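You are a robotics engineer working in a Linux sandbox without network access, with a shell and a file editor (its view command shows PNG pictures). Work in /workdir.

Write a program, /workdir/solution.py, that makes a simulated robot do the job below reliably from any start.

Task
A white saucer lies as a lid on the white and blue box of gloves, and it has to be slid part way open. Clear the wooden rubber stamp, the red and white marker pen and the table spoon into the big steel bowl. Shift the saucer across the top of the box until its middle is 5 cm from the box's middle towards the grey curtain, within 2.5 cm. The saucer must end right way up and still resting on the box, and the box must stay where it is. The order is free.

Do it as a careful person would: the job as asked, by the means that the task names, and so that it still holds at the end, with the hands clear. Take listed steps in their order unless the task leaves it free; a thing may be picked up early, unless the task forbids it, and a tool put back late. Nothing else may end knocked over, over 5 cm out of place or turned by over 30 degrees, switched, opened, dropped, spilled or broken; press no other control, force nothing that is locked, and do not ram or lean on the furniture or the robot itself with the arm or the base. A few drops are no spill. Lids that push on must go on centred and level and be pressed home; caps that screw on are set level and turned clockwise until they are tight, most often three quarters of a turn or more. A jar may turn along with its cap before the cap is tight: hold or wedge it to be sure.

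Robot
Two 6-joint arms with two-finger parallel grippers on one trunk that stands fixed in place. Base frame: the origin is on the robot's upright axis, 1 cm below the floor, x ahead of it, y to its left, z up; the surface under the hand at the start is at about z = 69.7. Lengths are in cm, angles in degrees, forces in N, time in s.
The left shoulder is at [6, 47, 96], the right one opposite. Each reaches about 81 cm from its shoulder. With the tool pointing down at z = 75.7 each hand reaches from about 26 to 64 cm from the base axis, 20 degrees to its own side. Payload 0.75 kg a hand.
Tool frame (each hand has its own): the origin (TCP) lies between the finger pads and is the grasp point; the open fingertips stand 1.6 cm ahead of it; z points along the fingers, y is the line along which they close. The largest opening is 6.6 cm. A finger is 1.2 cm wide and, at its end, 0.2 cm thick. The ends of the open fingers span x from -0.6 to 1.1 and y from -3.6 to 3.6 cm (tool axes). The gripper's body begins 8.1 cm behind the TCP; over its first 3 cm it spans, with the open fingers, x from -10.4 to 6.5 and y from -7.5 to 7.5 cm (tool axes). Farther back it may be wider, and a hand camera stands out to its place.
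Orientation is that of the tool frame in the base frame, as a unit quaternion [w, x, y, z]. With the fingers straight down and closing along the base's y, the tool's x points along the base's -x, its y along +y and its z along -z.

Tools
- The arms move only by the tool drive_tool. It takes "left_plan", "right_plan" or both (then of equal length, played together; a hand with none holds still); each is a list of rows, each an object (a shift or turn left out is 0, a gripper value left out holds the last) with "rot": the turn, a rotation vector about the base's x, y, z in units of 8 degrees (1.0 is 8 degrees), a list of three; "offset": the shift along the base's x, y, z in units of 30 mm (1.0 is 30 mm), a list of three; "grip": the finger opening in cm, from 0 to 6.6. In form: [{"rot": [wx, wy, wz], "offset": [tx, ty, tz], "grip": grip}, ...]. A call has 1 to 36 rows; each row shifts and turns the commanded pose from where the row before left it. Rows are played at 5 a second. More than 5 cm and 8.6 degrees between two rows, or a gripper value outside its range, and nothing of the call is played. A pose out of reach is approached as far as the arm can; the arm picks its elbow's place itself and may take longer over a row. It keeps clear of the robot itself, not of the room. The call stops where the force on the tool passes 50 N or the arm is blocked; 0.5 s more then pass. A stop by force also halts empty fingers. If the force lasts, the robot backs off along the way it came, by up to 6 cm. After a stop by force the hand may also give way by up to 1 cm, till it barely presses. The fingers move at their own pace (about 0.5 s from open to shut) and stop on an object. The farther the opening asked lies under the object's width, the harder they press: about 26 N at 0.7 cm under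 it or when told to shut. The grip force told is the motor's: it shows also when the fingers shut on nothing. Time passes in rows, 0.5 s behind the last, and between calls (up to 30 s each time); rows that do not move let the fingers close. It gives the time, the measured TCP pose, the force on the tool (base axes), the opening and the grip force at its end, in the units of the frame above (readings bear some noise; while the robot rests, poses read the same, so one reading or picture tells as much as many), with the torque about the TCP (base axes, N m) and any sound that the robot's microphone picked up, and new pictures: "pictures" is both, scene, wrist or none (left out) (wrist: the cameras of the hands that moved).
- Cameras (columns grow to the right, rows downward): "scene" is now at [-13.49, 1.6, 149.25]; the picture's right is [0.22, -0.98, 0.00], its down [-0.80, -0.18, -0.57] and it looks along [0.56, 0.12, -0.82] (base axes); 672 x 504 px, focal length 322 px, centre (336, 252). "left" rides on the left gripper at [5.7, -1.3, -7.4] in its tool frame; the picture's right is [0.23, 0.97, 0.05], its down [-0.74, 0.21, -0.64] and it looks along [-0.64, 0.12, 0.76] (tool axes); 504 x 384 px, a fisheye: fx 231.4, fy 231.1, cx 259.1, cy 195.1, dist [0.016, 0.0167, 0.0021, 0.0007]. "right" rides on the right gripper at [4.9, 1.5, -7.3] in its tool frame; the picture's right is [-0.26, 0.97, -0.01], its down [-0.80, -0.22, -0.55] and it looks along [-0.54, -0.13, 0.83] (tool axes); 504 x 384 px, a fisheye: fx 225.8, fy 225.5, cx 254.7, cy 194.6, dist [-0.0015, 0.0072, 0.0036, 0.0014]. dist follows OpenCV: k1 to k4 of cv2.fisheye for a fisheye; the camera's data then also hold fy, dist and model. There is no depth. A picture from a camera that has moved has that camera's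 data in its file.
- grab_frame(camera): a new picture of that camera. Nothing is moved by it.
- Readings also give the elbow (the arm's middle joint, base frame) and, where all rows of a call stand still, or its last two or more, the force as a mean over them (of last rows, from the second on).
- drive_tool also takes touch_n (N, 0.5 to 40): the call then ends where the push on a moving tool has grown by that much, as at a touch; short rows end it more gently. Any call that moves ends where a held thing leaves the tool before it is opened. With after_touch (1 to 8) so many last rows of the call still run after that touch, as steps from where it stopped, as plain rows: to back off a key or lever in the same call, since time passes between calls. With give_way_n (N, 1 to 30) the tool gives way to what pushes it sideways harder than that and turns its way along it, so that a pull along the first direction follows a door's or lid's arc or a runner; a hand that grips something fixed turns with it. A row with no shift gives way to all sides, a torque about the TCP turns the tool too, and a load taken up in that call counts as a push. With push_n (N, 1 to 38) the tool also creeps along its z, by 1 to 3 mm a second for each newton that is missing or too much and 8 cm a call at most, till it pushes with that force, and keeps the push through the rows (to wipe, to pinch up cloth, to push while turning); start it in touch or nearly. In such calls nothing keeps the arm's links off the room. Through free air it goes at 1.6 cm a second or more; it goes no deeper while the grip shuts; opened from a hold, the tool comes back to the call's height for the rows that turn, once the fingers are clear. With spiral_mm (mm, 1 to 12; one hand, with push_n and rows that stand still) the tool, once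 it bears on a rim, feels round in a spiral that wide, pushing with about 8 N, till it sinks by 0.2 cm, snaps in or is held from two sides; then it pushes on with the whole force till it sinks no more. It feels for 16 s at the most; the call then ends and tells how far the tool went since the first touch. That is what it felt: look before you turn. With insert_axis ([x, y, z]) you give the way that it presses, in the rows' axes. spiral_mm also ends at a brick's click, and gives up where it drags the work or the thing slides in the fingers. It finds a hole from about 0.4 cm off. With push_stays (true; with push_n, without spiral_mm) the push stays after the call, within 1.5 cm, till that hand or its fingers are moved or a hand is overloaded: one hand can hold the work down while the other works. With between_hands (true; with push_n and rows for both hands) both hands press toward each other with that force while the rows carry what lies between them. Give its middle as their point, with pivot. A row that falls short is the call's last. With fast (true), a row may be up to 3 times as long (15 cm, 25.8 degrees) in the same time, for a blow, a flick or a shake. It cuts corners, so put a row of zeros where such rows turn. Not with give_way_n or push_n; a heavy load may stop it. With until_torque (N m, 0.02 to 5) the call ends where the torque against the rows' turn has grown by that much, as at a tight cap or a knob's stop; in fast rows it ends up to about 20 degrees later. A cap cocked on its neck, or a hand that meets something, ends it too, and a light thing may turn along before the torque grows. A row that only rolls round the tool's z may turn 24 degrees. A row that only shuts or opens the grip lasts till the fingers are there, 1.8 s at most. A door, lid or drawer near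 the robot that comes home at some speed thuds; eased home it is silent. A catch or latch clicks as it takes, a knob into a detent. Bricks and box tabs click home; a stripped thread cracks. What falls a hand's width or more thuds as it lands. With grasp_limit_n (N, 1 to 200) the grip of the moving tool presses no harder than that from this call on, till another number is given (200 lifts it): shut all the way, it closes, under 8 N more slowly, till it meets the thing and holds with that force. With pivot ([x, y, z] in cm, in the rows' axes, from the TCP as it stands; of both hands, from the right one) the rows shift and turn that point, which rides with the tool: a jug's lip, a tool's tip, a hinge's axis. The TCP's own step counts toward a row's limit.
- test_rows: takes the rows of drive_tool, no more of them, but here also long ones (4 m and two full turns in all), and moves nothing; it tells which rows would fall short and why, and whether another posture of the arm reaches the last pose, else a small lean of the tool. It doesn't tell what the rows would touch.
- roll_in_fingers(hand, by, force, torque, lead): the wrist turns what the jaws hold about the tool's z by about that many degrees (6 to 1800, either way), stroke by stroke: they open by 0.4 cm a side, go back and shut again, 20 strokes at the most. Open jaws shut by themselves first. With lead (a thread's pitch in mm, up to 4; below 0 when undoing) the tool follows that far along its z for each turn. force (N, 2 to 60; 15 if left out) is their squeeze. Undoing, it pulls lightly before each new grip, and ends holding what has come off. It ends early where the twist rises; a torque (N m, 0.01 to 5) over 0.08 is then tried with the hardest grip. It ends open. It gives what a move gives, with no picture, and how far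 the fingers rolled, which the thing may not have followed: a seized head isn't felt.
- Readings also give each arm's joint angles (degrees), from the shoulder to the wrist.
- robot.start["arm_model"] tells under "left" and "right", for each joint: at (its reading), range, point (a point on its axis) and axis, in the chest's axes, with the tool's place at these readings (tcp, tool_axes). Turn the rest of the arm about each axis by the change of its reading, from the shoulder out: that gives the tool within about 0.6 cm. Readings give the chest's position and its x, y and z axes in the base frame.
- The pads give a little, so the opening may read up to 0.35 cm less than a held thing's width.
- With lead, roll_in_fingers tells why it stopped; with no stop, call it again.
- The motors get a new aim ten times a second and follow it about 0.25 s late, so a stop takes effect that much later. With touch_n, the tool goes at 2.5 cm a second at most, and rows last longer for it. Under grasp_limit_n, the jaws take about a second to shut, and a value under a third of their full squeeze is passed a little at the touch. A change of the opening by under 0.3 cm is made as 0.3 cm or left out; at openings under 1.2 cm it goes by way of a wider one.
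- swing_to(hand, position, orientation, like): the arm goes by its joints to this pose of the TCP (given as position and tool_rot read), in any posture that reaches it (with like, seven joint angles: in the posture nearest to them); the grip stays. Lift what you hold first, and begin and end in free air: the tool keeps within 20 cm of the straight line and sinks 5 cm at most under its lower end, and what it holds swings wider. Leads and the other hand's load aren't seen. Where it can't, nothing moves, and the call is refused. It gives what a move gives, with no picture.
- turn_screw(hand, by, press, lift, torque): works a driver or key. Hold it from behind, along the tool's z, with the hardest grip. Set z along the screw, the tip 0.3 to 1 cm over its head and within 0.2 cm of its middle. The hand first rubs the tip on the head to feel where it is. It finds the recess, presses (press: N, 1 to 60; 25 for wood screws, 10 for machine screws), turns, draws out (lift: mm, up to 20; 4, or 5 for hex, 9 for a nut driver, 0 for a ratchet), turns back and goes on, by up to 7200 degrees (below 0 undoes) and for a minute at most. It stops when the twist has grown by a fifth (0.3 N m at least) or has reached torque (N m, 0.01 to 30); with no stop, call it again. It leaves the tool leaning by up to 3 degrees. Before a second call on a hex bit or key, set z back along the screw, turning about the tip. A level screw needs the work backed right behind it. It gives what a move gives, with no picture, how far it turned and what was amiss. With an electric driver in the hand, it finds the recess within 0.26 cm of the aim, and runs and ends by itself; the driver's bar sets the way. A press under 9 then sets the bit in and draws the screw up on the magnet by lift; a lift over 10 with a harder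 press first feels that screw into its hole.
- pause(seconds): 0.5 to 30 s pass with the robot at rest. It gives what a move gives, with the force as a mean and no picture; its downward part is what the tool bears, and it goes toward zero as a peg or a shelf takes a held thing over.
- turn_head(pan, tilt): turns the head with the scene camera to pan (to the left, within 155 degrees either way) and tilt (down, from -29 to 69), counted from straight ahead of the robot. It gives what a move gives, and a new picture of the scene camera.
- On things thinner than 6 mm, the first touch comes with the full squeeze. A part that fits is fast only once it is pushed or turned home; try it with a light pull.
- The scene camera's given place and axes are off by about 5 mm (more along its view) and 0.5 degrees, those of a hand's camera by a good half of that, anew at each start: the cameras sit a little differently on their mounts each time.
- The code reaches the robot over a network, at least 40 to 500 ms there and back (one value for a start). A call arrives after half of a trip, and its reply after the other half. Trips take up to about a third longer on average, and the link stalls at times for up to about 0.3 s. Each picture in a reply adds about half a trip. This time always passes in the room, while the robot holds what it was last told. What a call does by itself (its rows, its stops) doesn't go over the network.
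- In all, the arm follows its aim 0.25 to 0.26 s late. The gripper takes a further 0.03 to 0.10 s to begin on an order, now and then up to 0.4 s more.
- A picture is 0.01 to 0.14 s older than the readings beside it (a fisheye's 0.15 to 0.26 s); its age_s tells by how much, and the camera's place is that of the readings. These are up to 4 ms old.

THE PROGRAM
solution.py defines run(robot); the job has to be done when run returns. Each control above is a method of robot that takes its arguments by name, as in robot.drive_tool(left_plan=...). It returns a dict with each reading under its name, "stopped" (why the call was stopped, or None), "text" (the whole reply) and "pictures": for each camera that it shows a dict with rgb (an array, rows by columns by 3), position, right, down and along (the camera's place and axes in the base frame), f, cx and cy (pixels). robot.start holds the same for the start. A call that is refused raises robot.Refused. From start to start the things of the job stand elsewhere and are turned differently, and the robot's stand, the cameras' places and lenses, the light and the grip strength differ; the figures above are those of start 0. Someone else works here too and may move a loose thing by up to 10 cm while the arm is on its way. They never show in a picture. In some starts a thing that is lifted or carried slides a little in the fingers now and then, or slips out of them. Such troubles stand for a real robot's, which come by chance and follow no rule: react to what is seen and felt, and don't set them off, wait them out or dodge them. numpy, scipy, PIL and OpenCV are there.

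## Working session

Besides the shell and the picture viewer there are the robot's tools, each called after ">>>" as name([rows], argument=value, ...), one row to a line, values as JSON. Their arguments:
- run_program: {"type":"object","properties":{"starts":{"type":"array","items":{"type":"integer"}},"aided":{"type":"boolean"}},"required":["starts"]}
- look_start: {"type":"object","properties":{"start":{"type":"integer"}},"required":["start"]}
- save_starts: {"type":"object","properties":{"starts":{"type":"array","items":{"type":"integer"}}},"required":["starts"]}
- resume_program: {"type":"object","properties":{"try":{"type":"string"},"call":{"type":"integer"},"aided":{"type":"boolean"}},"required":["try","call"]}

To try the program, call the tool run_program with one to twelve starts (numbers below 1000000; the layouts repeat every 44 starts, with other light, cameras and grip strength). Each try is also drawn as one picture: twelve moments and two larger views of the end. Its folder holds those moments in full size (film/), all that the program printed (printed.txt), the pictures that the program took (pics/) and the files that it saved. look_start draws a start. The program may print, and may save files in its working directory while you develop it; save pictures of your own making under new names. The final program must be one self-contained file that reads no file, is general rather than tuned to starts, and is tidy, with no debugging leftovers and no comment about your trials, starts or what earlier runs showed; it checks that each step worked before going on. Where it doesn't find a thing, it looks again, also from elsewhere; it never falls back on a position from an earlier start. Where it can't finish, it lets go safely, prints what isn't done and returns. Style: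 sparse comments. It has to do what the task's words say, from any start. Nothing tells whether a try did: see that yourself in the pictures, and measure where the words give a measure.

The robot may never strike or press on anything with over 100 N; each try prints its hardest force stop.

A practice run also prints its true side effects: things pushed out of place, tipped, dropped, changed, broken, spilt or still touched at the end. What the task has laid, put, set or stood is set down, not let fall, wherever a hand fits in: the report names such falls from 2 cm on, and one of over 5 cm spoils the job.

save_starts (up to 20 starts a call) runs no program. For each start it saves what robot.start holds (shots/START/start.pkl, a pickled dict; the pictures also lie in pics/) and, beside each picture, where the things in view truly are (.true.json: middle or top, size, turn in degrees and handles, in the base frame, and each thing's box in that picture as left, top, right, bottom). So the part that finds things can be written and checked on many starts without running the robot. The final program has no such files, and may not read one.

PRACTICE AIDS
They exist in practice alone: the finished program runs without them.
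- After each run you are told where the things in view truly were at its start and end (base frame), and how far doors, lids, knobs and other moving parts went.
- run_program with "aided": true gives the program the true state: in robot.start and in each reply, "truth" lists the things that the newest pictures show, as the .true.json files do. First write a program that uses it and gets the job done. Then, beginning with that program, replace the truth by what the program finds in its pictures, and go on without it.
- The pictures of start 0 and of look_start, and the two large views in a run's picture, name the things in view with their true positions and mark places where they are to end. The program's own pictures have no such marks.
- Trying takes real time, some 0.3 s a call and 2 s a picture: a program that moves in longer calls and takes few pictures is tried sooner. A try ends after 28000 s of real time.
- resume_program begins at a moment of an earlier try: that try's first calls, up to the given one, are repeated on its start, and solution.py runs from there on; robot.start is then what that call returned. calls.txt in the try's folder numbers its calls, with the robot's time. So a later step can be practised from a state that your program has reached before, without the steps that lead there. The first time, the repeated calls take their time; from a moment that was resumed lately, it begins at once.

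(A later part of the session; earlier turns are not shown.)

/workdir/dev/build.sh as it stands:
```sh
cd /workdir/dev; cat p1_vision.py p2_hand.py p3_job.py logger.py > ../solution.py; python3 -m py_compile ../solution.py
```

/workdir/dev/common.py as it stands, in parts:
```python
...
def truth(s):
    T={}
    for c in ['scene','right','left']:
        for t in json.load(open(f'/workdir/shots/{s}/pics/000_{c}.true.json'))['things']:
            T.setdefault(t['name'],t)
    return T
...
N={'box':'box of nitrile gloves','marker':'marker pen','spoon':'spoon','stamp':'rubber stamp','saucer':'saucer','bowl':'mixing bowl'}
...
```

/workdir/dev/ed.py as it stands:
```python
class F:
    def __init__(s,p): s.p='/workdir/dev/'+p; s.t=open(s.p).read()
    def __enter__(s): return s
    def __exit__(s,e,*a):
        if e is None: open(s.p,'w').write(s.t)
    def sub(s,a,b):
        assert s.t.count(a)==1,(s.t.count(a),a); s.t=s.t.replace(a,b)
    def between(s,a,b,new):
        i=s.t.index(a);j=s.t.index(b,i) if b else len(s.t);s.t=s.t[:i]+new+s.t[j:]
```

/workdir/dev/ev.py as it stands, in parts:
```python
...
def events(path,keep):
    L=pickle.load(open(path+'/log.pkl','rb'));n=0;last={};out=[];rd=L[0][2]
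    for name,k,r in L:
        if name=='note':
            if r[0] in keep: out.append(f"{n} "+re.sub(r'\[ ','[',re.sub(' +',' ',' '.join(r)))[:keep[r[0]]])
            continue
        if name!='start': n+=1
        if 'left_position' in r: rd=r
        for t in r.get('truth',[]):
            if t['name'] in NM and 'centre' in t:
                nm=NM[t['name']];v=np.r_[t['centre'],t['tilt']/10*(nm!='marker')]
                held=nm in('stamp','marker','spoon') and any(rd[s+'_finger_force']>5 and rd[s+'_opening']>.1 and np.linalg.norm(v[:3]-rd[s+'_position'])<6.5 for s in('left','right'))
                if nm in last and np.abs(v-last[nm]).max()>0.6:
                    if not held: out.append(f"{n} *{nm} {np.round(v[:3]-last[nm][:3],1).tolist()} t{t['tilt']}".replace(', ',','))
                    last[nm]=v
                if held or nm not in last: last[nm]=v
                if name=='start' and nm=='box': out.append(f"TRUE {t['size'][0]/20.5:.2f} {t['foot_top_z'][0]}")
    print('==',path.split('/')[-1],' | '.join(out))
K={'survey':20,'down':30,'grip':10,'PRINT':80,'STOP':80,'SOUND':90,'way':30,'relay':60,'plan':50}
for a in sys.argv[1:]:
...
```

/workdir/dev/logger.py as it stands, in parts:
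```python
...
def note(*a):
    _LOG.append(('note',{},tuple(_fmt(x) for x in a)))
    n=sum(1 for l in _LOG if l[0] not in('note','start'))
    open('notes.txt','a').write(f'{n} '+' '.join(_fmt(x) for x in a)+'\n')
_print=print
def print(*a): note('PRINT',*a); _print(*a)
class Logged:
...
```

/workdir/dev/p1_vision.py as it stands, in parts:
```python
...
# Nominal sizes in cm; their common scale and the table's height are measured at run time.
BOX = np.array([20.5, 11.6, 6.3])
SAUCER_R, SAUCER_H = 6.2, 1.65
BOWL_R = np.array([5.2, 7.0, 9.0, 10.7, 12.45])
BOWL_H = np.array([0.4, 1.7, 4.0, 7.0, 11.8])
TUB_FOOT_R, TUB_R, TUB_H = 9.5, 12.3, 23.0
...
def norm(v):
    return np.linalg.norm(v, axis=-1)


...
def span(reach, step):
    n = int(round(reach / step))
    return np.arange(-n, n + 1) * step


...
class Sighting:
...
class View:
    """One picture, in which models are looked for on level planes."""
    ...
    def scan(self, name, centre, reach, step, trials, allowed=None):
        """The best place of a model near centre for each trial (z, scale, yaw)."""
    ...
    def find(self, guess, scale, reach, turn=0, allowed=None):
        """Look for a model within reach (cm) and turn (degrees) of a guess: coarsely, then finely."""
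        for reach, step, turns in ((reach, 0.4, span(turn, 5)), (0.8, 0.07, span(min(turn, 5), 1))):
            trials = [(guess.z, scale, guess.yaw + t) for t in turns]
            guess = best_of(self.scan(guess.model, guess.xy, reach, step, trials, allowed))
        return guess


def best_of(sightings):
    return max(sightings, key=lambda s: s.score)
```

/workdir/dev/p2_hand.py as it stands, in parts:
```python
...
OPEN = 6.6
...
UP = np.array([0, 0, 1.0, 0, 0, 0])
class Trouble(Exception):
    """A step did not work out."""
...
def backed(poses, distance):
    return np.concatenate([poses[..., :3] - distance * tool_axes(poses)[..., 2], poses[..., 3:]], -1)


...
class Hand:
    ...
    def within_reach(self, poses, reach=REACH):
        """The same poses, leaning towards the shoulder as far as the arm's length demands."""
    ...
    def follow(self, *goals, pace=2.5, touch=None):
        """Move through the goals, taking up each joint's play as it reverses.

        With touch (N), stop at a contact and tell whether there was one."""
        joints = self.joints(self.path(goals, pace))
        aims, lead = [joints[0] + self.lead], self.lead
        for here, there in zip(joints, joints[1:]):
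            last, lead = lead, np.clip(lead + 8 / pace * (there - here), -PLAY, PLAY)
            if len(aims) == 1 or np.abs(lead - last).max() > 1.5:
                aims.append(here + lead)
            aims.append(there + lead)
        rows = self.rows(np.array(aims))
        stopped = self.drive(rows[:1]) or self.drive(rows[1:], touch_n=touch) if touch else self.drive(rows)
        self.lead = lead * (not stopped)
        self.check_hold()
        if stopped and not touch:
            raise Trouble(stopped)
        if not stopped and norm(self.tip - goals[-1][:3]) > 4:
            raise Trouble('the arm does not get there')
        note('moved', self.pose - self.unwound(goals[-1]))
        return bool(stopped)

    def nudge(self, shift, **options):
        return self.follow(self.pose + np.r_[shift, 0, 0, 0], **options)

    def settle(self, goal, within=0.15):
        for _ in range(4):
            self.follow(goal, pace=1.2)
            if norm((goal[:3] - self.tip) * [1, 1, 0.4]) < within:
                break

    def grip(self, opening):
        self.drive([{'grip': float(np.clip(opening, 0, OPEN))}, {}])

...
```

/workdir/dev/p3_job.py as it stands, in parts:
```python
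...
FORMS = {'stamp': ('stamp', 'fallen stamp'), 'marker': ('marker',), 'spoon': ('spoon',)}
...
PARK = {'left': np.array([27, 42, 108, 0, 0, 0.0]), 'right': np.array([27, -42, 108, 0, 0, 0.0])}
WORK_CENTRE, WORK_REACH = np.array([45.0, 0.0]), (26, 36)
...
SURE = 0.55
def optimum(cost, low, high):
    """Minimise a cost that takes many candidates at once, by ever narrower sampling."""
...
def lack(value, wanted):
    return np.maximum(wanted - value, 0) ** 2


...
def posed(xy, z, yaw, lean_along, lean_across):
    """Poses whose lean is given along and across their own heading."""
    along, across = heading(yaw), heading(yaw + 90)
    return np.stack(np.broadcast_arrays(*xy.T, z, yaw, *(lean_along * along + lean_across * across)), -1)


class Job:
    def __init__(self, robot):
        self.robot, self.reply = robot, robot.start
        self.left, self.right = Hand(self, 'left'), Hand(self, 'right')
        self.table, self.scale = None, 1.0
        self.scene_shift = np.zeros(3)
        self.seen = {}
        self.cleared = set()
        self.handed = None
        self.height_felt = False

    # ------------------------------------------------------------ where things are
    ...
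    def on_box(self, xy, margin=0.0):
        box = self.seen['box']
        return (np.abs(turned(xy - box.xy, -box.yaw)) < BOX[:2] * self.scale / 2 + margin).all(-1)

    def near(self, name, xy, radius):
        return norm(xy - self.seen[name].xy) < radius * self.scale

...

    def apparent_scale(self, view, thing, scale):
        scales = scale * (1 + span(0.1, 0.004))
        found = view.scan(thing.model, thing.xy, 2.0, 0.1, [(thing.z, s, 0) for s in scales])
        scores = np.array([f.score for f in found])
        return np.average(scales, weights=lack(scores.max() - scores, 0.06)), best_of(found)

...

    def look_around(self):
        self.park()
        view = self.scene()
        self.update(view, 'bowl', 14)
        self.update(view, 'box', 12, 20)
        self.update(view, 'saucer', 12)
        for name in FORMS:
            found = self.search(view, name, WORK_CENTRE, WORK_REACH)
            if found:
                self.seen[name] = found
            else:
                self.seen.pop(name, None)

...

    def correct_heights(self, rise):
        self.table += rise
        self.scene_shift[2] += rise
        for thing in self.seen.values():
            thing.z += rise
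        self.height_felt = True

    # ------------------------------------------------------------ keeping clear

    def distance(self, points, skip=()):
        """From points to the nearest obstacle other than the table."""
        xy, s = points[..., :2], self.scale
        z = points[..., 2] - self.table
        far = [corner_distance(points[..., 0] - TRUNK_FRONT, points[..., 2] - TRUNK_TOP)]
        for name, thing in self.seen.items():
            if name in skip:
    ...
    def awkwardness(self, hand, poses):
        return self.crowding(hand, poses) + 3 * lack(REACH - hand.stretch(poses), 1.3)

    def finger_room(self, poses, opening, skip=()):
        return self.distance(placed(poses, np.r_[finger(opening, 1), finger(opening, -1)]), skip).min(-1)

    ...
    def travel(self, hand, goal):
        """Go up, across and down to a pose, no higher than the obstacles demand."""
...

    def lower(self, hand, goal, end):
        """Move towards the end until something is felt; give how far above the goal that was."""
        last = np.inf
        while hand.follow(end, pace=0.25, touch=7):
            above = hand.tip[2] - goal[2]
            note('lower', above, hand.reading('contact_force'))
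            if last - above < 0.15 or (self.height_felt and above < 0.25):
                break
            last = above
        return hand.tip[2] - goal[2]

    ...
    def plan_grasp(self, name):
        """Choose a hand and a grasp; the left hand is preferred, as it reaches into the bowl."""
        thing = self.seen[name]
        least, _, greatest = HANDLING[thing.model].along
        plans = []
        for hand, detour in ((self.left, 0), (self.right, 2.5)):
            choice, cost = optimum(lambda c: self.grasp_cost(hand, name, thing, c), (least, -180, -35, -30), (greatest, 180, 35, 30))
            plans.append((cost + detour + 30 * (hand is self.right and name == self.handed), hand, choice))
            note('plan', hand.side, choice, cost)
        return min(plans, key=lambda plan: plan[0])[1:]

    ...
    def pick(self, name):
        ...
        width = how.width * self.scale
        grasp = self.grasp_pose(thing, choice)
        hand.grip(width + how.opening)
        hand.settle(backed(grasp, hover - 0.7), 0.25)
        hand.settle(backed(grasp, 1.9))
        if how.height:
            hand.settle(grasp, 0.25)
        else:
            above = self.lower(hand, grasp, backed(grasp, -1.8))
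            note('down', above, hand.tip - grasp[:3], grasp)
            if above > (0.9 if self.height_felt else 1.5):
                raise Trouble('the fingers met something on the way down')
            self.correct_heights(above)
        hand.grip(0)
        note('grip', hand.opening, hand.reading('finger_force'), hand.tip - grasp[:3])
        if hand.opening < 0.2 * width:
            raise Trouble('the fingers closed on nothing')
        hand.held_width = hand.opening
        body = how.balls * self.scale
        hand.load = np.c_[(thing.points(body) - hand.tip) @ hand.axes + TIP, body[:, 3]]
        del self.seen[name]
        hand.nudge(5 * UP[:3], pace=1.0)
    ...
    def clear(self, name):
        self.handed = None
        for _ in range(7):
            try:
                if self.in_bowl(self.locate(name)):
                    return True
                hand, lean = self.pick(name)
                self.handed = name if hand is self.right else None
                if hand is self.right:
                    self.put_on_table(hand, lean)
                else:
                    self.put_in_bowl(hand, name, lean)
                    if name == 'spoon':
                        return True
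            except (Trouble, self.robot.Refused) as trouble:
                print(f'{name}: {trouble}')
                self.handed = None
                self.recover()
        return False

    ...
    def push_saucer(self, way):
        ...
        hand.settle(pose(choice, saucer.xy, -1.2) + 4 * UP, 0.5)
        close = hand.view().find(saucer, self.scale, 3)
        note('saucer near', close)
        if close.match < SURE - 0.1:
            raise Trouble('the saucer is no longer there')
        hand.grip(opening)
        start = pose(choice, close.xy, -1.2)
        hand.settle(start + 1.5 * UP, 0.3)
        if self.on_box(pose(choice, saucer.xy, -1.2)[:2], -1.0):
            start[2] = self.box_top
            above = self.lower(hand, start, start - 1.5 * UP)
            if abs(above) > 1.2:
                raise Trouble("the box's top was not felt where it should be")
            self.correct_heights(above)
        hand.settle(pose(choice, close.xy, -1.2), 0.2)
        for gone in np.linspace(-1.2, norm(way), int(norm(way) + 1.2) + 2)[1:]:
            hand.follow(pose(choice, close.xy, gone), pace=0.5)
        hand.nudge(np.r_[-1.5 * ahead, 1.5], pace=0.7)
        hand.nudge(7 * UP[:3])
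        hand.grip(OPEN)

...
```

```bash
cd /workdir/dev && for s in 1 2 3 4 5 6; do head -4 ../runs/009_start$s/notes.txt >/dev/null; grep -E '^[0-9]+ (first|range|survey)' ../runs/009_start$s/notes.txt | cut -c1-150; python3 ev.py 009_start$s | cut -c1-700; done
```

```text
3 first 1.22 <bowl 43.7,26.7 z68.3 y0 s0.93 m0.85> <box 46.2,2.7 z68.3 y1 s0.72 m0.72> <saucer 46.3,2.8 z76.0 y0 s0.91 m0.91>
5 range <saucer 42.8,3.4 z65.2 y0 s0.53 m0.60>
7 range <saucer 43.1,1.1 z75.0 y0 s0.51 m0.56>
7 survey 1.24 66.93 [-3.   -1.22  0.  ] <saucer 44.4,1.6 z74.8 y0 s0.91 m0.91> <box 44.2,1.5 z66.9 y1 s0.71 m0.71> <bowl 41.7,25.9 z66.9 y0 s0.93 m0.8
== 009_start1 TRUE 1.10 75.1 | 7 survey 1.24 66.93 [- | 9 plan left [0. 93.8 4.32 2.23] 0.13 | 9 plan right [0. -94.16 6.81 -3.57] 0.32 | 11 plan left [0. 119.47 4.91 0.81] 4.96 | 11 plan right [0. 106.62 5.11 0.86] 4.97 | 14 PRINT stamp: it is no longer there | 17 plan left [0. 94.64 4.16 2.13] 0.13 | 17 plan right [0. -163.55 7.05 2.84] 0.31 | 19 plan left [0. 58.43 -0.01 0.03] 0.00 | 19 plan right [0. -72.66 0.02 -0.01] 0.00 | 21 plan left [0. 98.95 8.5 3.52] 0.46 | 21 plan right [0. -160.4 5.06 2.73] 0.19 | 23 PRINT stamp: it does not stay in one place | 26 plan left [0. 93.8 4.32 2.23] 0.13 | 26 plan right [0. -94.16 6.81 -3.57] 0.32 | 28 plan left [0. 110.54 -0.03 -0.03] 0.00 | 28 plan
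3 first 1.15 <bowl 50.0,14.2 z68.8 y0 s0.91 m0.83> <box 54.2,-12.8 z68.8 y-2 s0.64 m0.64> <saucer 53.8,-12.7 z76.0 y0 s0.80 m0.80>
5 range <saucer 51.3,-11.9 z79.6 y0 s0.55 m0.70>
7 range <saucer 50.7,-11.6 z77.7 y0 s0.65 m0.80>
7 survey 1.12 70.58 [-1.16  0.59  0.  ] <saucer 51.2,-11.8 z77.6 y0 s0.80 m0.80> <box 51.6,-12.0 z70.6 y-2 s0.64 m0.64> <bowl 47.3,14.5 z70.6 y0 s0.91
== 009_start2 TRUE 1.08 73.2 | 7 survey 1.12 70.58 [- | 9 plan left [0. 167.88 35. -30. ] 19.41 | 9 plan right [0. 31.46 -0.06 0.04] 0.00 | 19 grip 2.41  | 21 relay [30.48 -5.39 75.5 25.55 -0.07 0.01] 0.03 | 32 plan left [0. -141.33 -0.02 -0.04] 0.00 | 32 plan right [0. -10.95 -0.01 0.02] 0.00 | 42 grip 2.26  | 62 plan left [4.5 -172.49 -35. -30. ] 80.96 | 62 plan right [-3.11 9.31 -7.63 8.15] 2.90 | 76 down 2.32 [-0.08 -0.26 2.32] [ | 76 PRINT marker: the fingers met something on the way down | 80 plan left [4.5 -180. -35. -30. ] 80.81 | 80 plan right [-2.96 22.99 -8.33 8.03] 2.80 | 95 down 2.23 [-0.03 -0.18 2.23] [ | 95 PRINT marker: the fingers met something on the way down | 99 plan left
3 first 1.00 <bowl 42.0,11.6 z69.7 y0 s0.99 m0.90> <box 50.4,-12.9 z69.7 y-2 s0.75 m0.75> <saucer 50.3,-12.9 z76.0 y0 s0.89 m0.89>
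5 range <saucer 50.3,-12.9 z76.0 y0 s0.79 m0.79>
7 range <saucer 51.0,-13.0 z73.1 y0 s0.90 m0.90>
7 survey 1.04 66.62 [-1.25  0.24  0.  ] <saucer 51.6,-13.1 z73.2 y0 s0.89 m0.89> <box 51.6,-13.2 z66.6 y-2 s0.75 m0.75> <bowl 42.9,12.3 z66.6 y0 s1.00
== 009_start3 TRUE 1.02 69.1 | 7 survey 1.04 66.62 [- | 9 plan left [0. 169.47 35. -30. ] 36.51 | 9 plan right [0. 164.19 -0.01 0.01] 0.00 | 18 grip 2.23  | 20 relay [30.46 -5.82 71.08 56.48 -0.01 -0. ] 0.23 | 33 plan left [0. -80.15 -0. -0.01] 0.00 | 33 plan right [0. -50.9 0.04 -0.01] 0.00 | 42 *stamp [-1.1,0.7,0.0] t0 | 42 grip 0.00  | 42 PRINT stamp: the fingers closed on nothing | 46 plan left [0. 129.79 0.01 0.01] 0.00 | 46 plan right [0. 129.26 0.04 0.01] 0.00 | 61 grip 2.11  | 79 plan left [4.5 -94.53 -35. -30. ] 83.99 | 79 plan right [-1.59 53.82 -6.63 8.76] 5.95 | 83 PRINT marker: it is no longer there | 86 plan left [4.5 -94.53 -35. -30. ] 83.99 | 86 plan right [-1.59 53.82 -6.63 
3 first 1.17 <bowl 51.1,21.0 z68.6 y0 s0.94 m0.86> <box 57.2,-3.9 z68.6 y-5 s0.70 m0.70> <saucer 57.2,-3.9 z76.0 y0 s0.86 m0.86>
5 range <saucer 53.6,-6.1 z66.4 y0 s0.50 m0.49>
== 009_start4 TRUE 1.07 74.2
3 first 1.03 <bowl 44.4,14.0 z69.5 y0 s0.96 m0.88> <box 33.7,-10.1 z69.5 y-3 s0.73 m0.73> <saucer 33.9,-10.0 z76.0 y0 s0.92 m0.92>
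5 range <saucer 32.8,-10.3 z76.8 y0 s0.72 m0.77>
7 range <saucer 33.0,-10.3 z76.8 y0 s0.75 m0.82>
7 survey 1.02 70.37 [-0.25 -0.27  0.  ] <saucer 33.2,-10.1 z76.8 y0 s0.92 m0.92> <box 32.9,-10.3 z70.4 y-3 s0.74 m0.74> <bowl 43.5,13.6 z70.4 y0 s0.97
== 009_start5 TRUE 1.02 70.5 | 7 survey 1.02 70.37 [- | 9 plan left [0. 85.4 13.81 6.4 ] 1.26 | 9 plan right [0. 71.93 0.03 0.02] 0.00 | 21 grip 2.62  | 39 plan left [4.5 -13.78 14.72 1.69] 2.93 | 39 plan right [-4.2 55.79 -2.09 -0.77] 1.51 | 54 down 0.34 [0.31 -0.22 0.34] [4 | 55 grip 1.87  | 68 *stamp [0.7,-0.7,0.0] t0 | 68 *marker [-0.4,1.3,-0.9] t28 | 68 *bowl [0.8,-0.8,0.0] t0 | 75 plan left [-2.52 66.46 0.08 0. ] 0.00 | 75 plan right [-2.5 -8. 4.41 1.62] 0.17 | 84 down -0.05 [0.07 -0.04 -0.05]  | 85 grip 0.79  | 104 way [4.79 -0.17] | 114 *saucer [0.7,-0.3,0.0] t0 | 115 *saucer [0.8,-0.1,0.0] t0 | 116 *saucer [1.1,-0.2,0.0] t0 | 117 *saucer [1.0,0.1,0.0] t0 | 118 *saucer [1.0,-0.1,0.0]
3 first 1.02 <bowl 47.1,12.4 z69.5 y0 s0.95 m0.86> <box 52.1,-15.7 z69.5 y0 s0.72 m0.72> <saucer 51.8,-15.6 z76.0 y0 s0.88 m0.88>
5 range <saucer 50.7,-14.0 z73.2 y0 s0.59 m0.70>
7 range <saucer 51.0,-14.2 z74.0 y0 s0.76 m0.87>
7 survey 1.05 67.31 [-1.85  1.31  0.  ] <saucer 51.8,-14.7 z73.9 y0 s0.87 m0.87> <box 52.0,-14.9 z67.3 y-1 s0.72 m0.72> <bowl 46.9,14.1 z67.3 y0 s0.96
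== 009_start6 TRUE 1.00 68.8 | 7 survey 1.05 67.31 [- | 9 plan left [0. 168.94 35. -30. ] 63.76 | 9 plan right [0. 115.92 -0.02 -0.03] 0.00 | 18 grip 2.36  | 20 relay [30.93 -5.53 71.57 78.84 0.02 -0.02] 0.05 | 31 plan left [0. -100.03 0.04 0.01] 0.00 | 31 plan right [0. 32.37 0.02 -0. ] 0.00 | 49 grip 2.26  | 69 plan left [4.5 137.52 -35. -30. ] 127.10 | 69 plan right [3.39 59.54 -16.75 10.71] 5.57 | 80 down 1.44 [-0.25 -0.38 1.44] [ | 81 grip 1.84  | 83 relay [31.76 -1.98 69.2 85.41 -12.01 -15.84] 0.04 | 94 plan left [0.25 117.93 -0.9 -0.06] 0.01 | 94 plan right [-0.57 -7.16 -0.64 0.45] 0.04 | 97 *marker [4.8,7.5,-0.2] t53 | 98 PRINT marker: it is no longer there | 101 plan left [-4.5 -109
```

```bash
cd /workdir/dev && python3 - <<'E'
from common import *
np.set_printoptions(precision=3,suppress=True,linewidth=200)
R=[]
for s in range(20):
    T=truth(s);b=T[N['box']];sa=T.get('saucer');bo=T.get('steel mixing bowl')
    R.append([b['foot_top_z'][0],b['size'][0]/20.5,b['size'][2]/6.3,sa['size'][0]/12.4 if sa else np.nan,bo['size'][0]/24.8 if bo else np.nan])
R=np.array(R);print(R.T)
for c in (1,3,4):
    k=np.nanmean((R[:,0]-1)/R[:,c]);print(k,(R[:,0]-1-k*R[:,c]).round(1))
import glob
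for p in sorted(glob.glob('../runs/00[89]*')):
    L=pickle.load(open(p+'/log.pkl','rb'));eye=[l for l in L if l[0]=='turn_head'][0][2]['pictures']['scene']['position'][2]
    sc=float([l for l in L if l[0]=='note' and l[2][0]=='first'][0][2][1]);k=sc/(eye-76.01)
    b=[t for t in L[0][2]['truth'] if t['name']==N['box']][0]
    s=k*(eye-1)/(1+(67.6+6.3)*k);print(p,round(s,3),round(b['size'][0]/20.5,3),round(1+67.6*s,1),b['foot_top_z'][0])
E
python3 ev.py 009_start6 | cut -c600-2500; python3 tl.py 009_start3 33 43 | cut -c1-140
```

```text
[[69.7   75.1   73.2   69.1   74.2   70.5   68.8   74.2   74.4   74.1   75.1   75.5   67.8   69.3   68.4   73.6   68.5   69.3   66.    67.3  ]
 [ 1.     1.102  1.078  1.02   1.073  1.02   1.005  1.083  1.088  1.083  1.102  1.088  0.976  1.02   1.01   1.083  0.985  1.024  0.966  0.98 ]
 [ 1.     1.095  1.079  1.016  1.079  1.016  1.     1.079  1.079  1.079  1.095  1.079  0.968  1.016  1.     1.079  0.984  1.016  0.968  0.984]
 [ 1.     1.105  1.081  1.016  1.073  1.016  1.008  1.081  1.089  1.081  1.105  1.089  0.976  1.016  1.008  1.081  0.984  1.024  0.968  0.984]
 [ 1.     1.101    nan  1.016  1.073    nan    nan  1.085    nan    nan  1.105  1.089    nan    nan    nan  1.085  0.988    nan  0.964    nan]]
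67.55765398389873 [ 1.1 -0.4 -0.6 -0.8  0.7  0.6 -0.1  0.  -0.1 -0.1 -0.4  1.   0.9 -0.6 -0.8 -0.6  0.9 -0.9 -0.3  0.1]
67.56809594761496 [ 1.1 -0.6 -0.8 -0.6  0.7  0.8 -0.3  0.2 -0.2  0.1 -0.6  0.9  0.9 -0.4 -0.7 -0.4  1.  -0.9 -0.4 -0.2]
67.69702658661883 [ 1.  -0.4  nan -0.7  0.6  nan  nan -0.2  nan  nan -0.7  0.8  nan  nan  nan -0.8  0.6  nan -0.2  nan]
../runs/008_start0 1.013 1.0 69.4 69.7
../runs/009_start1 1.107 1.102 75.8 75.1
../runs/009_start2 1.078 1.078 73.8 73.2
../runs/009_start3 1.008 1.02 69.1 69.1
../runs/009_start4 1.086 1.073 74.4 74.2
../runs/009_start5 1.022 1.02 70.1 70.5
../runs/009_start6 1.017 1.005 69.8 68.8
4 | 97 *marker [4.8,7.5,-0.2] t53 | 98 PRINT marker: it is no longer there | 101 plan left [-4.5 -109.11 5.43 -7.12] 3.91 | 101 plan right [-4.5 -179.23 13.13 -1.67] 2.86 | 118 down 0.90 [-0.59 0.75 0.9 ] [3 | 118 PRINT marker: the fingers met something on the way down | 122 plan left [-4.5 127.77 5.24 -7.05] 3.77 | 122 plan right [-4.5 -103.57 12.67 -1.63] 2.78 | 132 down 1.89 [-0.1 -0.24 1.89] [3 | 132 PRINT marker: the fingers met something on the way down | 136 plan left [-4.5 -122.73 5.42 -7.02] 3.83 | 136 plan right [-4.5 120.33 12.89 -1.71] 2.83 | 149 down 0.69 [-0.39 0.1 0.69] [36 | 150 grip 1.49  | 153 *stamp [0.6,-0.8,0.0] t0 | 157 *bowl [0.7,-0.8,0.0] t0 | 169 plan left [-3.05 71.05 -2.14 -16.91] 106.96 | 169 plan right [0.01 -10.23 35. 30. ] 311.31 | 172 plan left [-4.5 -50.4 -35. 0.28] 82.57 | 172 plan right [-4.5 -28.61 -35. 0.29] 82.57 | 175 plan left [-0.61 98.68 -4.33 -22.93] 137.62 | 175 plan right [-0.41 152.78 22.47 30. ] 250.24 | 178 PRINT marker: it does not stay in one place | 186 plan left [-3.52 66.77 -9.17 27.83] 98.00 | 186 plan right [4.5 -15.12 0. 28.23] 75.53 | 188 PRINT marker: it is no longer there | 191 plan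 left [-3.09 35.47 -26.91 -7.88] 5.94 | 191 plan right [-2.51 -37.45 -0.02 0.03] 0.00 | 201 down -0.78 [-0.27 -0.17 -0.78] | 202 grip 0.95  | 204 relay [30.26 -4.72 68.75 -84.49 0.03 0.02] 0.05 | 215 plan left [-2.62 -35.53 -0.28 -0.08] 0.00 | 215 plan right [-2.53 2.38 0.04 -0.04] 0.00 | 229 down 0.61 [-0.34 0.68 0.61] [3 | 230 grip 0.83  | 247 *spoon [-1.4,0.1,-0.9] t12 | 253 way [4.85 -0.21] | 263 *saucer [0.8,-0.1,0.0] t0 | 264 *saucer [1.0,-0.4,0.0] t0 | 265 *saucer [0.6,-0.2,0.0] t0 | 266 *saucer [0.9,-0.1,0.0] t0 | 267 *saucer [0.9,0.0,0.0] t0 | 268 *saucer [0.8,-0.1,0.0] t0 | 273 way [-0.63 0.63] | 273 PRINT not cleared: ['marker'] saucer True
33 plan left [  0.   -80.15  -0.    -0.01] 0.00
33 plan right [  0.   -50.9    0.04  -0.01] 0.00
35 far <stamp 30.6,-4.9 z66.6 y53 s0.87 m0.72>
37 near <stamp 31.7,-5.8 z66.6 y49 s0.75 m0.62> [30.64 -4.93 75.97]
42       TRUE stamp [28.7, -4.9, 72.9] yaw -80.0 tilt 0 [69.1, 76.7]
42 grip 0.00 25.10 [ 0.04  0.01 -0.11]
42 PRINT stamp: the fingers closed on nothing
```

```bash
cd /workdir/dev && python3 - <<'E'
from ed import F
with F('p1_vision.py') as f:
    f.sub("BOX = np.array","FLOOR, TABLE_H = 1.0, 67.6\nBOX = np.array")
with F('p3_job.py') as f:
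    f.sub("        self.height_felt = False\n","")
    f.between("    def apparent_scale(","    def look_around(",'''    def find_fixtures(self, view):
        box = view.find(Sighting('box', WORK_CENTRE, self.table), self.scale, WORK_REACH, 30)
        self.seen = {'box': box, 'saucer': view.find(Sighting('saucer', box.xy, self.box_top), self.scale, 8),
                     'bowl': view.find(Sighting('bowl', WORK_CENTRE, self.table), self.scale, WORK_REACH),
                     'tub': view.find(Sighting('tub', box.xy + [8, -24], self.table), self.scale, (20, 12))}
        note('survey', self.scale, self.table, *self.seen.values())
        return min(box.match + 0.1, self.seen['saucer'].match, self.seen['bowl'].match) >= SURE

    def first_look(self):
        """The bowl's apparent size gives the workplace's scale, and with it a first guess of the table's height."""
        for pan, tilt in ((0, 55), (-12, 48), (12, 60)):
            self.reply = self.robot.turn_head(pan=pan, tilt=tilt)
            view = View(self.reply['pictures']['scene'])
            self.scale, centre = 1.02, WORK_CENTRE
            for reach, step, spread in ((WORK_REACH, 0.4, span(0.17, 0.012)), (3, 0.1, span(0.04, 0.002))):
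                scales = self.scale + spread
                bowls = view.scan('bowl', centre, reach, step, [(FLOOR + TABLE_H * s, s, 0) for s in scales])
                centre = best_of(bowls).xy
                self.scale = np.average(scales, weights=[lack(best_of(bowls).score - b.score, 0.06) for b in bowls])
            self.table = FLOOR + TABLE_H * self.scale
            if self.find_fixtures(view):
                return view
        raise Trouble('the bowl, the box and the saucer are not all in view')

    def feel_table(self):
        def pose(c):
            return posed(c[..., :2], self.table, c[..., 2], 0, 0)

        def cost(hand, c):
            return (self.awkwardness(hand, pose(c)) + 0.2 * lack(self.finger_room(pose(c), 0), 7)
                    + 0.1 * norm(c[:, :2] - self.seen['box'].xy))

        plans = [(hand, *optimum(lambda c: cost(hand, c), (24, -26, -60), (44, 20, 60))) for hand in (self.right, self.left)]
        hand, spot, total = min(plans, key=lambda plan: plan[2])
        goal = pose(spot)
        hand.grip(1.3)
        self.travel(hand, goal + 4 * UP)
        above = self.lower(hand, goal, goal - 3 * UP, known=False)
        note('table', hand.side, spot, total, above)
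        hand.nudge(5 * UP[:3])
        hand.grip(OPEN)
        if abs(above) > 2.5:
            raise Trouble('the table was not felt where it should be')
        return self.table + above

    def survey(self):
        """Measure the workplace, and line the head camera up with a hand's."""
        for hand in (self.left, self.right):
            hand.follow(hand.pose + UP * max(0, PARK[hand.side][2] - hand.pose[2]), PARK[hand.side])
        view = self.first_look()
        felt = self.feel_table()
        self.scale *= np.sqrt((view.position[2] - felt) / (view.position[2] - self.table))
        self.table = felt
        self.find_fixtures(view)
        saucer = self.seen['saucer']
        lean = self.right.within_reach(posed(saucer.xy, saucer.z + 10, 0, 0, 0))[4:]
        self.travel(self.right, backed(np.r_[saucer.xy, saucer.z, 20, lean], 14))
        close = self.right.view().find(saucer, self.scale, 4)
        note('shift', close, close.xy - saucer.xy)
        if close.match >= SURE:
            self.scene_shift[:2] = 0.6 * (close.xy - saucer.xy)

    def search(self, view, name, centre, reach):
        """The best sighting of a loose thing on any surface that could bear it and that the camera can see."""
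        def sight_line(xy, height):
            return xy + (view.position[:2] - xy) * height * self.scale / (view.position[2] - self.table)

        def on_saucer(xy):
            return self.near('saucer', xy, 4)

        def on_table(xy):
            hidden = [self.near('bowl', sight_line(xy, h), r) for r, h in zip(BOWL_R, BOWL_H)]
            hidden += [self.on_box(xy), self.on_box(sight_line(xy, BOX[2] - 1)), self.near('tub', xy, TUB_FOOT_R)]
            return ~np.any(hidden, 0)

        surfaces = [(self.table, on_table), (self.box_top, lambda xy: self.on_box(xy, 1) & ~on_saucer(xy)),
                    (self.box_top + (0.6 if name == 'stamp' else 1.3) * self.scale, on_saucer)]
        if name != 'spoon':
            surfaces.append((self.table + (0.4 if name == 'stamp' else 2.4), lambda xy: self.near('bowl', xy, 6)))
        grid = centre + np.stack(np.meshgrid(*(span(r, 0.5) for r in np.broadcast_to(reach, 2))), -1)
        found = []
        for z, allowed in surfaces:
            area = grid[allowed(grid)]
            for form in FORMS[name] if len(area) else ():
                guess = Sighting(form, (area.min(0) + area.max(0)) / 2, z)
                found.append(view.find(guess, self.scale, np.ptp(area, axis=0) / 2, 90 if form == 'stamp' else 180, allowed))
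        note('search', *found)
        found = [f for f in found if f.match >= SURE]
        return best_of(found) if found else None

''')
    f.between("    def correct_heights(","    # ------------------------------------------------------------ keeping clear","")
    f.sub("def lower(self, hand, goal, end):","def lower(self, hand, goal, end, known=True):")
    f.sub("(self.height_felt and above < 0.25)","(known and above < 0.25)")
    f.sub("""            if above > (0.9 if self.height_felt else 1.5):
                raise Trouble('the fingers met something on the way down')
            self.correct_heights(above)
""","""            if above > 1.0:
                raise Trouble('the fingers met something on the way down')
            thing = replace(thing, z=thing.z + above)
""")
    f.sub("backed(grasp, -1.8)","backed(grasp, -1.3)")
    f.sub("""        if self.on_box(pose(choice, saucer.xy, -1.2)[:2], -1.0):""","""        above = 0
        if self.on_box(pose(choice, saucer.xy, -1.2)[:2], -1.0):""")
    f.sub("""            self.correct_heights(above)
        hand.settle(pose(choice, close.xy, -1.2), 0.2)""","""        hand.settle(pose(choice, close.xy, -1.2) + above * UP, 0.2)""")
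    f.sub("hand.follow(pose(choice, close.xy, gone), pace=0.5)","hand.follow(pose(choice, close.xy, gone) + above * UP, pace=0.5)")
    f.sub("        return min(plans, key=lambda plan: plan[0])[1:]","""        cost, hand, choice = min(plans, key=lambda plan: plan[0])
        if cost > 25:
            raise Trouble('no hand has room to take it')
        return hand, choice""")
    f.sub("30 * (hand is self.right and name == self.handed)","5 * (hand is self.right and name == self.handed)")
    f.sub("            note('plan', hand.side, choice, cost)\n","")
    f.sub("        if cost > 25:","        note('plan', name, hand.side[0], choice.round(1), cost)\n        if cost > 25:")
    f.sub("for _ in range(7):","for _ in range(5):")
with F('p2_hand.py') as f:
    f.sub("raise Trouble(stopped)","raise Trouble('the arm was stopped')")
with F('logger.py') as f:
    f.sub("note('PRINT',*a); _print(*a)","note('PRINT',*a)")
with F('ev.py') as f:
    f.sub("K={'survey':20,'down':30,","K={'survey':17,'table':50,'shift':70,'down':9,")
    f.sub("'relay':60","'relay':55")
    f.sub("if not held: out","if not held and not (nm=='saucer' and any('way' in o for o in out) and t['tilt']<2): out")
E
sh build.sh
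```

```text
(no output)
```

>>> run_program(starts=[1,2,3,4,6], aided=true)

```text
start 1: the program ran to its end; ended at 394 s after 199 calls; force stops 0; side effects: none; picture: runs/010_start1/film.png
truly, at the start (base frame, cm): rubber stamp middle [40.8, 1.4, 86.8], turned 0.0 degrees; mixing bowl top [38.5, 23.9, 75.5], turned 0.0 degrees; marker pen middle [49.7, 2.4, 83.0], turned 90.0 degrees; spoon middle [31.9, 2.2, 82.9], turned -90.0 degrees; saucer middle [40.8, 2.3, 83.0], turned 0.0 degrees; box of nitrile gloves middle [40.8, 2.3, 78.6], turned 0.0 degrees; mixed cracker bag middle [43.9, -23.0, 94.9], turned -109.0 degrees; steel mixing bowl middle [38.5, 23.9, 81.7], turned 0.0 degrees; mixed cracker bag middle [48.3, -22.9, 95.5], turned -172.0 degrees; mixed cracker bag middle [43.1, -23.7, 88.9], turned -122.0 degrees; mixed cracker bag middle [51.1, -18.3, 92.6], turned -166.0 degrees; mixed cracker bag middle [42.0, -30.0, 92.5], turned -76.0 degrees; mixed cracker bag middle [45.0, -26.1, 89.8], turned -78.0 degrees; mixed cracker bag middle [48.3, -29.1, 95.0], turned -94.0 degrees; mixed cracker bag middle [48.8, -19.1, 86.3], turned -141.0 degrees; mixed cracker bag middle [47.5, -27.8, 87.8], turned 178.0 degrees
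truly, at the end (base frame, cm): rubber stamp middle [38.6, 23.5, 79.6], turned 17.0 degrees; mixing bowl top [38.5, 23.9, 75.5], turned 1.0 degrees; marker pen middle [39.4, 26.1, 77.7], turned 12.0 degrees; spoon middle [35.8, 24.3, 80.7], turned -63.0 degrees; saucer middle [41.2, 2.0, 83.0], turned -3.0 degrees; box of nitrile gloves middle [40.8, 2.3, 78.6], turned 1.0 degrees; mixed cracker bag middle [42.0, -30.0, 92.5], turned -76.0 degrees; mixed cracker bag middle [48.3, -32.6, 95.9], turned 153.0 degrees; mixed cracker bag middle [46.9, -36.4, 91.2], turned -40.0 degrees; mixed cracker bag middle [48.3, -29.1, 95.0], turned -94.0 degrees; mixed cracker bag middle [43.9, -23.0, 94.9], turned -109.0 degrees; mixed cracker bag middle [53.7, -37.5, 94.0], turned 59.0 degrees; mixed cracker bag middle [45.0, -26.1, 89.8], turned -78.0 degrees; mixed cracker bag middle [43.2, -31.4, 85.7], turned -83.0 degrees; mixed cracker bag middle [53.4, -31.3, 94.7], turned 4.0 degrees; mixed cracker bag middle [43.1, -23.7, 88.9], turned -122.0 degrees
truly, parts that move: sealer timer dial turns from -120 (shut) to 120 (open) degrees: -85.7 at the start, -85.7 to -85.7 on the way, -85.7 at the end; sealer arm turns from -22 (shut) to 0 (open) degrees: -22 at the start, -22 to -22 on the way, -22 at the end

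start 2: the program ran to its end; ended at 404 s after 204 calls; force stops 0; side effects: none; picture: runs/010_start2/film.png
truly, at the start (base frame, cm): rubber stamp middle [49.9, -12.9, 84.6], turned -3.0 degrees; mixing bowl top [46.4, 13.3, 73.6], turned -13.0 degrees; marker pen middle [58.7, -12.6, 80.9], turned 87.0 degrees; spoon middle [41.2, -11.7, 80.8], turned 87.0 degrees; saucer middle [50.0, -12.2, 80.9], turned -3.0 degrees; box of nitrile gloves middle [50.0, -12.2, 76.6], turned -3.0 degrees; mixed cracker bag middle [50.5, -33.1, 92.6], turned -112.0 degrees; mixed cracker bag middle [54.9, -33.4, 93.2], turned -174.0 degrees; mixed cracker bag middle [48.3, -39.9, 90.3], turned -79.0 degrees; mixed cracker bag middle [54.5, -39.3, 92.8], turned -98.0 degrees; mixed cracker bag middle [49.7, -33.8, 86.7], turned -126.0 degrees; mixed cracker bag middle [51.4, -36.3, 87.6], turned -81.0 degrees; mixed cracker bag middle [54.2, -42.7, 93.6], turned 149.0 degrees; mixed cracker bag middle [57.8, -29.0, 90.4], turned -169.0 degrees; mixed cracker bag middle [55.2, -38.9, 90.6], turned 149.0 degrees; mixed cracker bag middle [61.2, -33.3, 90.8], turned 14.0 degrees
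truly, at the end (base frame, cm): rubber stamp middle [46.9, 13.2, 77.6], turned 73.0 degrees; mixing bowl top [46.5, 13.7, 73.6], turned -18.0 degrees; marker pen middle [44.3, 12.6, 75.9], turned -82.0 degrees; spoon middle [44.9, 14.0, 78.3], turned 28.0 degrees; saucer middle [55.1, -12.3, 80.9], turned -2.0 degrees; box of nitrile gloves middle [50.0, -12.2, 76.6], turned -3.0 degrees; mixed cracker bag middle [48.3, -39.9, 90.3], turned -79.0 degrees; mixed cracker bag middle [50.5, -33.1, 92.6], turned -112.0 degrees; mixed cracker bag middle [54.2, -42.7, 93.6], turned 149.0 degrees; mixed cracker bag middle [54.5, -39.3, 92.8], turned -98.0 degrees; mixed cracker bag middle [51.4, -36.3, 87.6], turned -81.0 degrees; mixed cracker bag middle [49.7, -33.8, 86.7], turned -126.0 degrees; mixed cracker bag middle [52.6, -46.4, 89.0], turned -43.0 degrees; mixed cracker bag middle [54.9, -33.4, 93.2], turned -174.0 degrees; mixed cracker bag middle [49.4, -41.3, 83.6], turned -86.0 degrees; mixed cracker bag middle [59.3, -41.8, 92.4], turned 0.0 degrees
truly, parts that move: sealer arm turns from -22 (shut) to 0 (open) degrees: -22 at the start, -22 to -22 on the way, -22 at the end; sealer timer dial turns from -120 (shut) to 120 (open) degrees: -85.7 at the start, -85.7 to -85.7 on the way, -85.7 at the end

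start 3: the program ran to its end; ended at 621 s after 285 calls; force stops 0; side effects: none; picture: runs/010_start3/film.png
truly, at the start (base frame, cm): rubber stamp middle [51.3, -13.7, 80.0], turned -1.0 degrees; mixing bowl top [42.7, 11.9, 69.5], turned -20.0 degrees; marker pen middle [59.6, -13.1, 76.4], turned 89.0 degrees; spoon middle [42.7, -14.0, 76.3], turned -80.0 degrees; saucer middle [51.3, -12.9, 76.4], turned -1.0 degrees; box of nitrile gloves middle [51.3, -12.9, 72.3], turned -1.0 degrees; steel mixing bowl middle [42.7, 11.9, 75.2], turned -20.0 degrees; mixed cracker bag middle [47.6, -30.7, 87.4], turned -111.0 degrees; mixed cracker bag middle [51.8, -31.0, 88.0], turned -173.0 degrees; mixed cracker bag middle [54.4, -26.7, 85.3], turned -168.0 degrees; mixed cracker bag middle [46.8, -31.4, 81.9], turned -124.0 degrees; mixed cracker bag middle [45.6, -37.2, 85.2], turned -78.0 degrees; mixed cracker bag middle [51.4, -36.5, 87.5], turned -96.0 degrees; mixed cracker bag middle [48.5, -33.7, 82.7], turned -80.0 degrees; mixed cracker bag middle [51.4, -39.7, 88.3], turned 151.0 degrees; mixed cracker bag middle [52.1, -36.1, 85.6], turned 151.0 degrees
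truly, at the end (base frame, cm): rubber stamp middle [41.1, 11.0, 73.3], turned -28.0 degrees; mixing bowl top [42.7, 11.7, 69.5], turned -20.0 degrees; marker pen middle [43.9, 12.1, 71.5], turned 152.0 degrees; spoon middle [42.9, 13.7, 73.9], turned -100.0 degrees; saucer middle [56.2, -13.1, 76.4], turned 0.0 degrees; box of nitrile gloves middle [51.7, -12.8, 72.3], turned -2.0 degrees; mixed cracker bag middle [45.6, -37.2, 85.2], turned -78.0 degrees; mixed cracker bag middle [51.4, -39.7, 88.3], turned 151.0 degrees; mixed cracker bag middle [47.6, -30.7, 87.4], turned -111.0 degrees; mixed cracker bag middle [51.4, -36.5, 87.5], turned -96.0 degrees; mixed cracker bag middle [49.9, -43.2, 84.0], turned -41.0 degrees; mixed cracker bag middle [51.8, -31.0, 88.0], turned -173.0 degrees; mixed cracker bag middle [52.1, -36.1, 85.6], turned 151.0 degrees; mixed cracker bag middle [48.5, -33.7, 82.7], turned -80.0 degrees; mixed cracker bag middle [46.8, -31.4, 81.9], turned -124.0 degrees; mixed cracker bag middle [56.1, -38.7, 87.2], turned 2.0 degrees
truly, parts that move: sealer timer dial turns from -120 (shut) to 120 (open) degrees: -85.7 at the start, -85.7 to -85.7 on the way, -85.7 at the end; sealer arm turns from -22 (shut) to 0 (open) degrees: -22 at the start, -22 to -22 on the way, -22 at the end

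start 4: the program ran to its end; ended at 622 s after 304 calls; force stops 0; side effects: none; picture: runs/010_start4/film.png
truly, at the start (base frame, cm): rubber stamp middle [51.7, -5.3, 85.6], turned -5.0 degrees; mixing bowl top [46.2, 18.3, 74.6], turned -3.0 degrees; marker pen middle [60.4, -5.4, 81.9], turned 85.0 degrees; spoon middle [42.5, -4.4, 81.8], turned -85.0 degrees; saucer middle [51.7, -4.6, 81.9], turned -5.0 degrees; box of nitrile gloves middle [51.7, -4.6, 77.6], turned -5.0 degrees; mixed cracker bag middle [48.1, -28.1, 93.5], turned -115.0 degrees; mixed cracker bag middle [52.5, -28.6, 94.1], turned -176.0 degrees; mixed cracker bag middle [47.2, -28.7, 87.7], turned -128.0 degrees; mixed cracker bag middle [45.6, -34.8, 91.2], turned -81.0 degrees; mixed cracker bag middle [48.8, -31.3, 88.5], turned -83.0 degrees; steel mixing bowl middle [46.2, 18.3, 80.6], turned -3.0 degrees; mixed cracker bag middle [55.5, -24.2, 91.3], turned -172.0 degrees; mixed cracker bag middle [51.6, -34.4, 93.5], turned -96.0 degrees; mixed cracker bag middle [52.5, -34.0, 91.5], turned 147.0 degrees; mixed cracker bag middle [51.5, -37.8, 94.4], turned 149.0 degrees
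truly, at the end (base frame, cm): rubber stamp middle [46.4, 18.6, 78.6], turned 70.0 degrees; mixing bowl top [46.6, 17.8, 74.6], turned -1.0 degrees; marker pen middle [47.9, 16.0, 76.9], turned 64.0 degrees; spoon middle [45.1, 17.5, 79.2], turned -67.0 degrees; saucer middle [56.0, -5.7, 81.9], turned -30.0 degrees; box of nitrile gloves middle [51.7, -4.6, 77.6], turned -5.0 degrees; mixed cracker bag middle [45.6, -34.8, 91.2], turned -81.0 degrees; mixed cracker bag middle [51.5, -37.8, 94.4], turned 149.0 degrees; mixed cracker bag middle [51.6, -34.4, 93.5], turned -96.0 degrees; mixed cracker bag middle [48.1, -28.1, 93.5], turned -115.0 degrees; mixed cracker bag middle [49.7, -41.4, 89.9], turned -45.0 degrees; mixed cracker bag middle [48.8, -31.3, 88.5], turned -83.0 degrees; mixed cracker bag middle [47.2, -28.7, 87.7], turned -128.0 degrees; mixed cracker bag middle [46.7, -36.2, 84.5], turned -88.0 degrees; mixed cracker bag middle [52.5, -28.6, 94.1], turned -176.0 degrees; mixed cracker bag middle [56.2, -43.1, 92.7], turned 55.0 degrees
truly, parts that move: sealer arm turns from -22 (shut) to 0 (open) degrees: -22 at the start, -22 to -22 on the way, -22 at the end; sealer timer dial turns from -120 (shut) to 120 (open) degrees: -85.7 at the start, -85.7 to -85.7 on the way, -85.7 at the end

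start 6: the program ran to its end; ended at 427 s after 215 calls; force stops 0; side effects: none; picture: runs/010_start6/film.png
truly, at the start (base frame, cm): rubber stamp middle [51.1, -15.3, 79.5], turned 0.0 degrees; mixing bowl top [46.2, 13.1, 69.2], turned 15.0 degrees; marker pen middle [59.3, -14.6, 76.0], turned 90.0 degrees; spoon middle [42.5, -13.9, 75.9], turned -92.0 degrees; saucer middle [51.1, -14.5, 76.0], turned 0.0 degrees; box of nitrile gloves middle [51.1, -14.5, 72.0], turned 0.0 degrees; mixed cracker bag middle [51.7, -30.5, 86.9], turned -109.0 degrees; mixed cracker bag middle [55.8, -30.6, 87.4], turned -171.0 degrees; mixed cracker bag middle [49.9, -36.9, 84.8], turned -77.0 degrees; mixed cracker bag middle [55.6, -36.2, 87.0], turned -94.0 degrees; mixed cracker bag middle [51.0, -31.2, 81.4], turned -123.0 degrees; mixed cracker bag middle [55.6, -39.3, 87.8], turned 153.0 degrees; mixed cracker bag middle [52.7, -33.4, 82.3], turned -79.0 degrees; mixed cracker bag middle [58.3, -26.3, 84.9], turned -167.0 degrees; mixed cracker bag middle [62.4, -33.5, 89.9], turned 6.0 degrees; mixed cracker bag middle [61.7, -30.2, 85.3], turned 17.0 degrees
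truly, at the end (base frame, cm): rubber stamp middle [47.0, 12.7, 73.0], turned 32.0 degrees; mixing bowl top [46.2, 13.1, 69.2], turned 15.0 degrees; marker pen middle [44.1, 15.6, 71.6], turned 10.0 degrees; spoon middle [44.9, 13.4, 73.5], turned -74.0 degrees; saucer middle [55.7, -15.2, 76.0], turned -2.0 degrees; box of nitrile gloves middle [51.2, -14.5, 72.0], turned 0.0 degrees; mixed cracker bag middle [49.8, -36.8, 84.8], turned -77.0 degrees; mixed cracker bag middle [51.7, -30.4, 86.9], turned -109.0 degrees; mixed cracker bag middle [55.6, -39.3, 87.8], turned 152.0 degrees; mixed cracker bag middle [55.6, -36.1, 87.0], turned -94.0 degrees; mixed cracker bag middle [54.2, -42.7, 83.5], turned -40.0 degrees; mixed cracker bag middle [52.6, -33.4, 82.3], turned -79.0 degrees; mixed cracker bag middle [55.8, -30.6, 87.5], turned -171.0 degrees; mixed cracker bag middle [50.9, -31.1, 81.4], turned -123.0 degrees; mixed cracker bag middle [50.9, -38.1, 78.5], turned -83.0 degrees; mixed cracker bag middle [60.4, -43.8, 86.1], turned 60.0 degrees
truly, parts that move: sealer arm turns from -22 (shut) to 0 (open) degrees: -22 at the start, -22 to -22 on the way, -22 at the end; sealer timer dial turns from -120 (shut) to 120 (open) degrees: -85.7 at the start, -85.7 to -85.7 on the way, -85.7 at the end
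```

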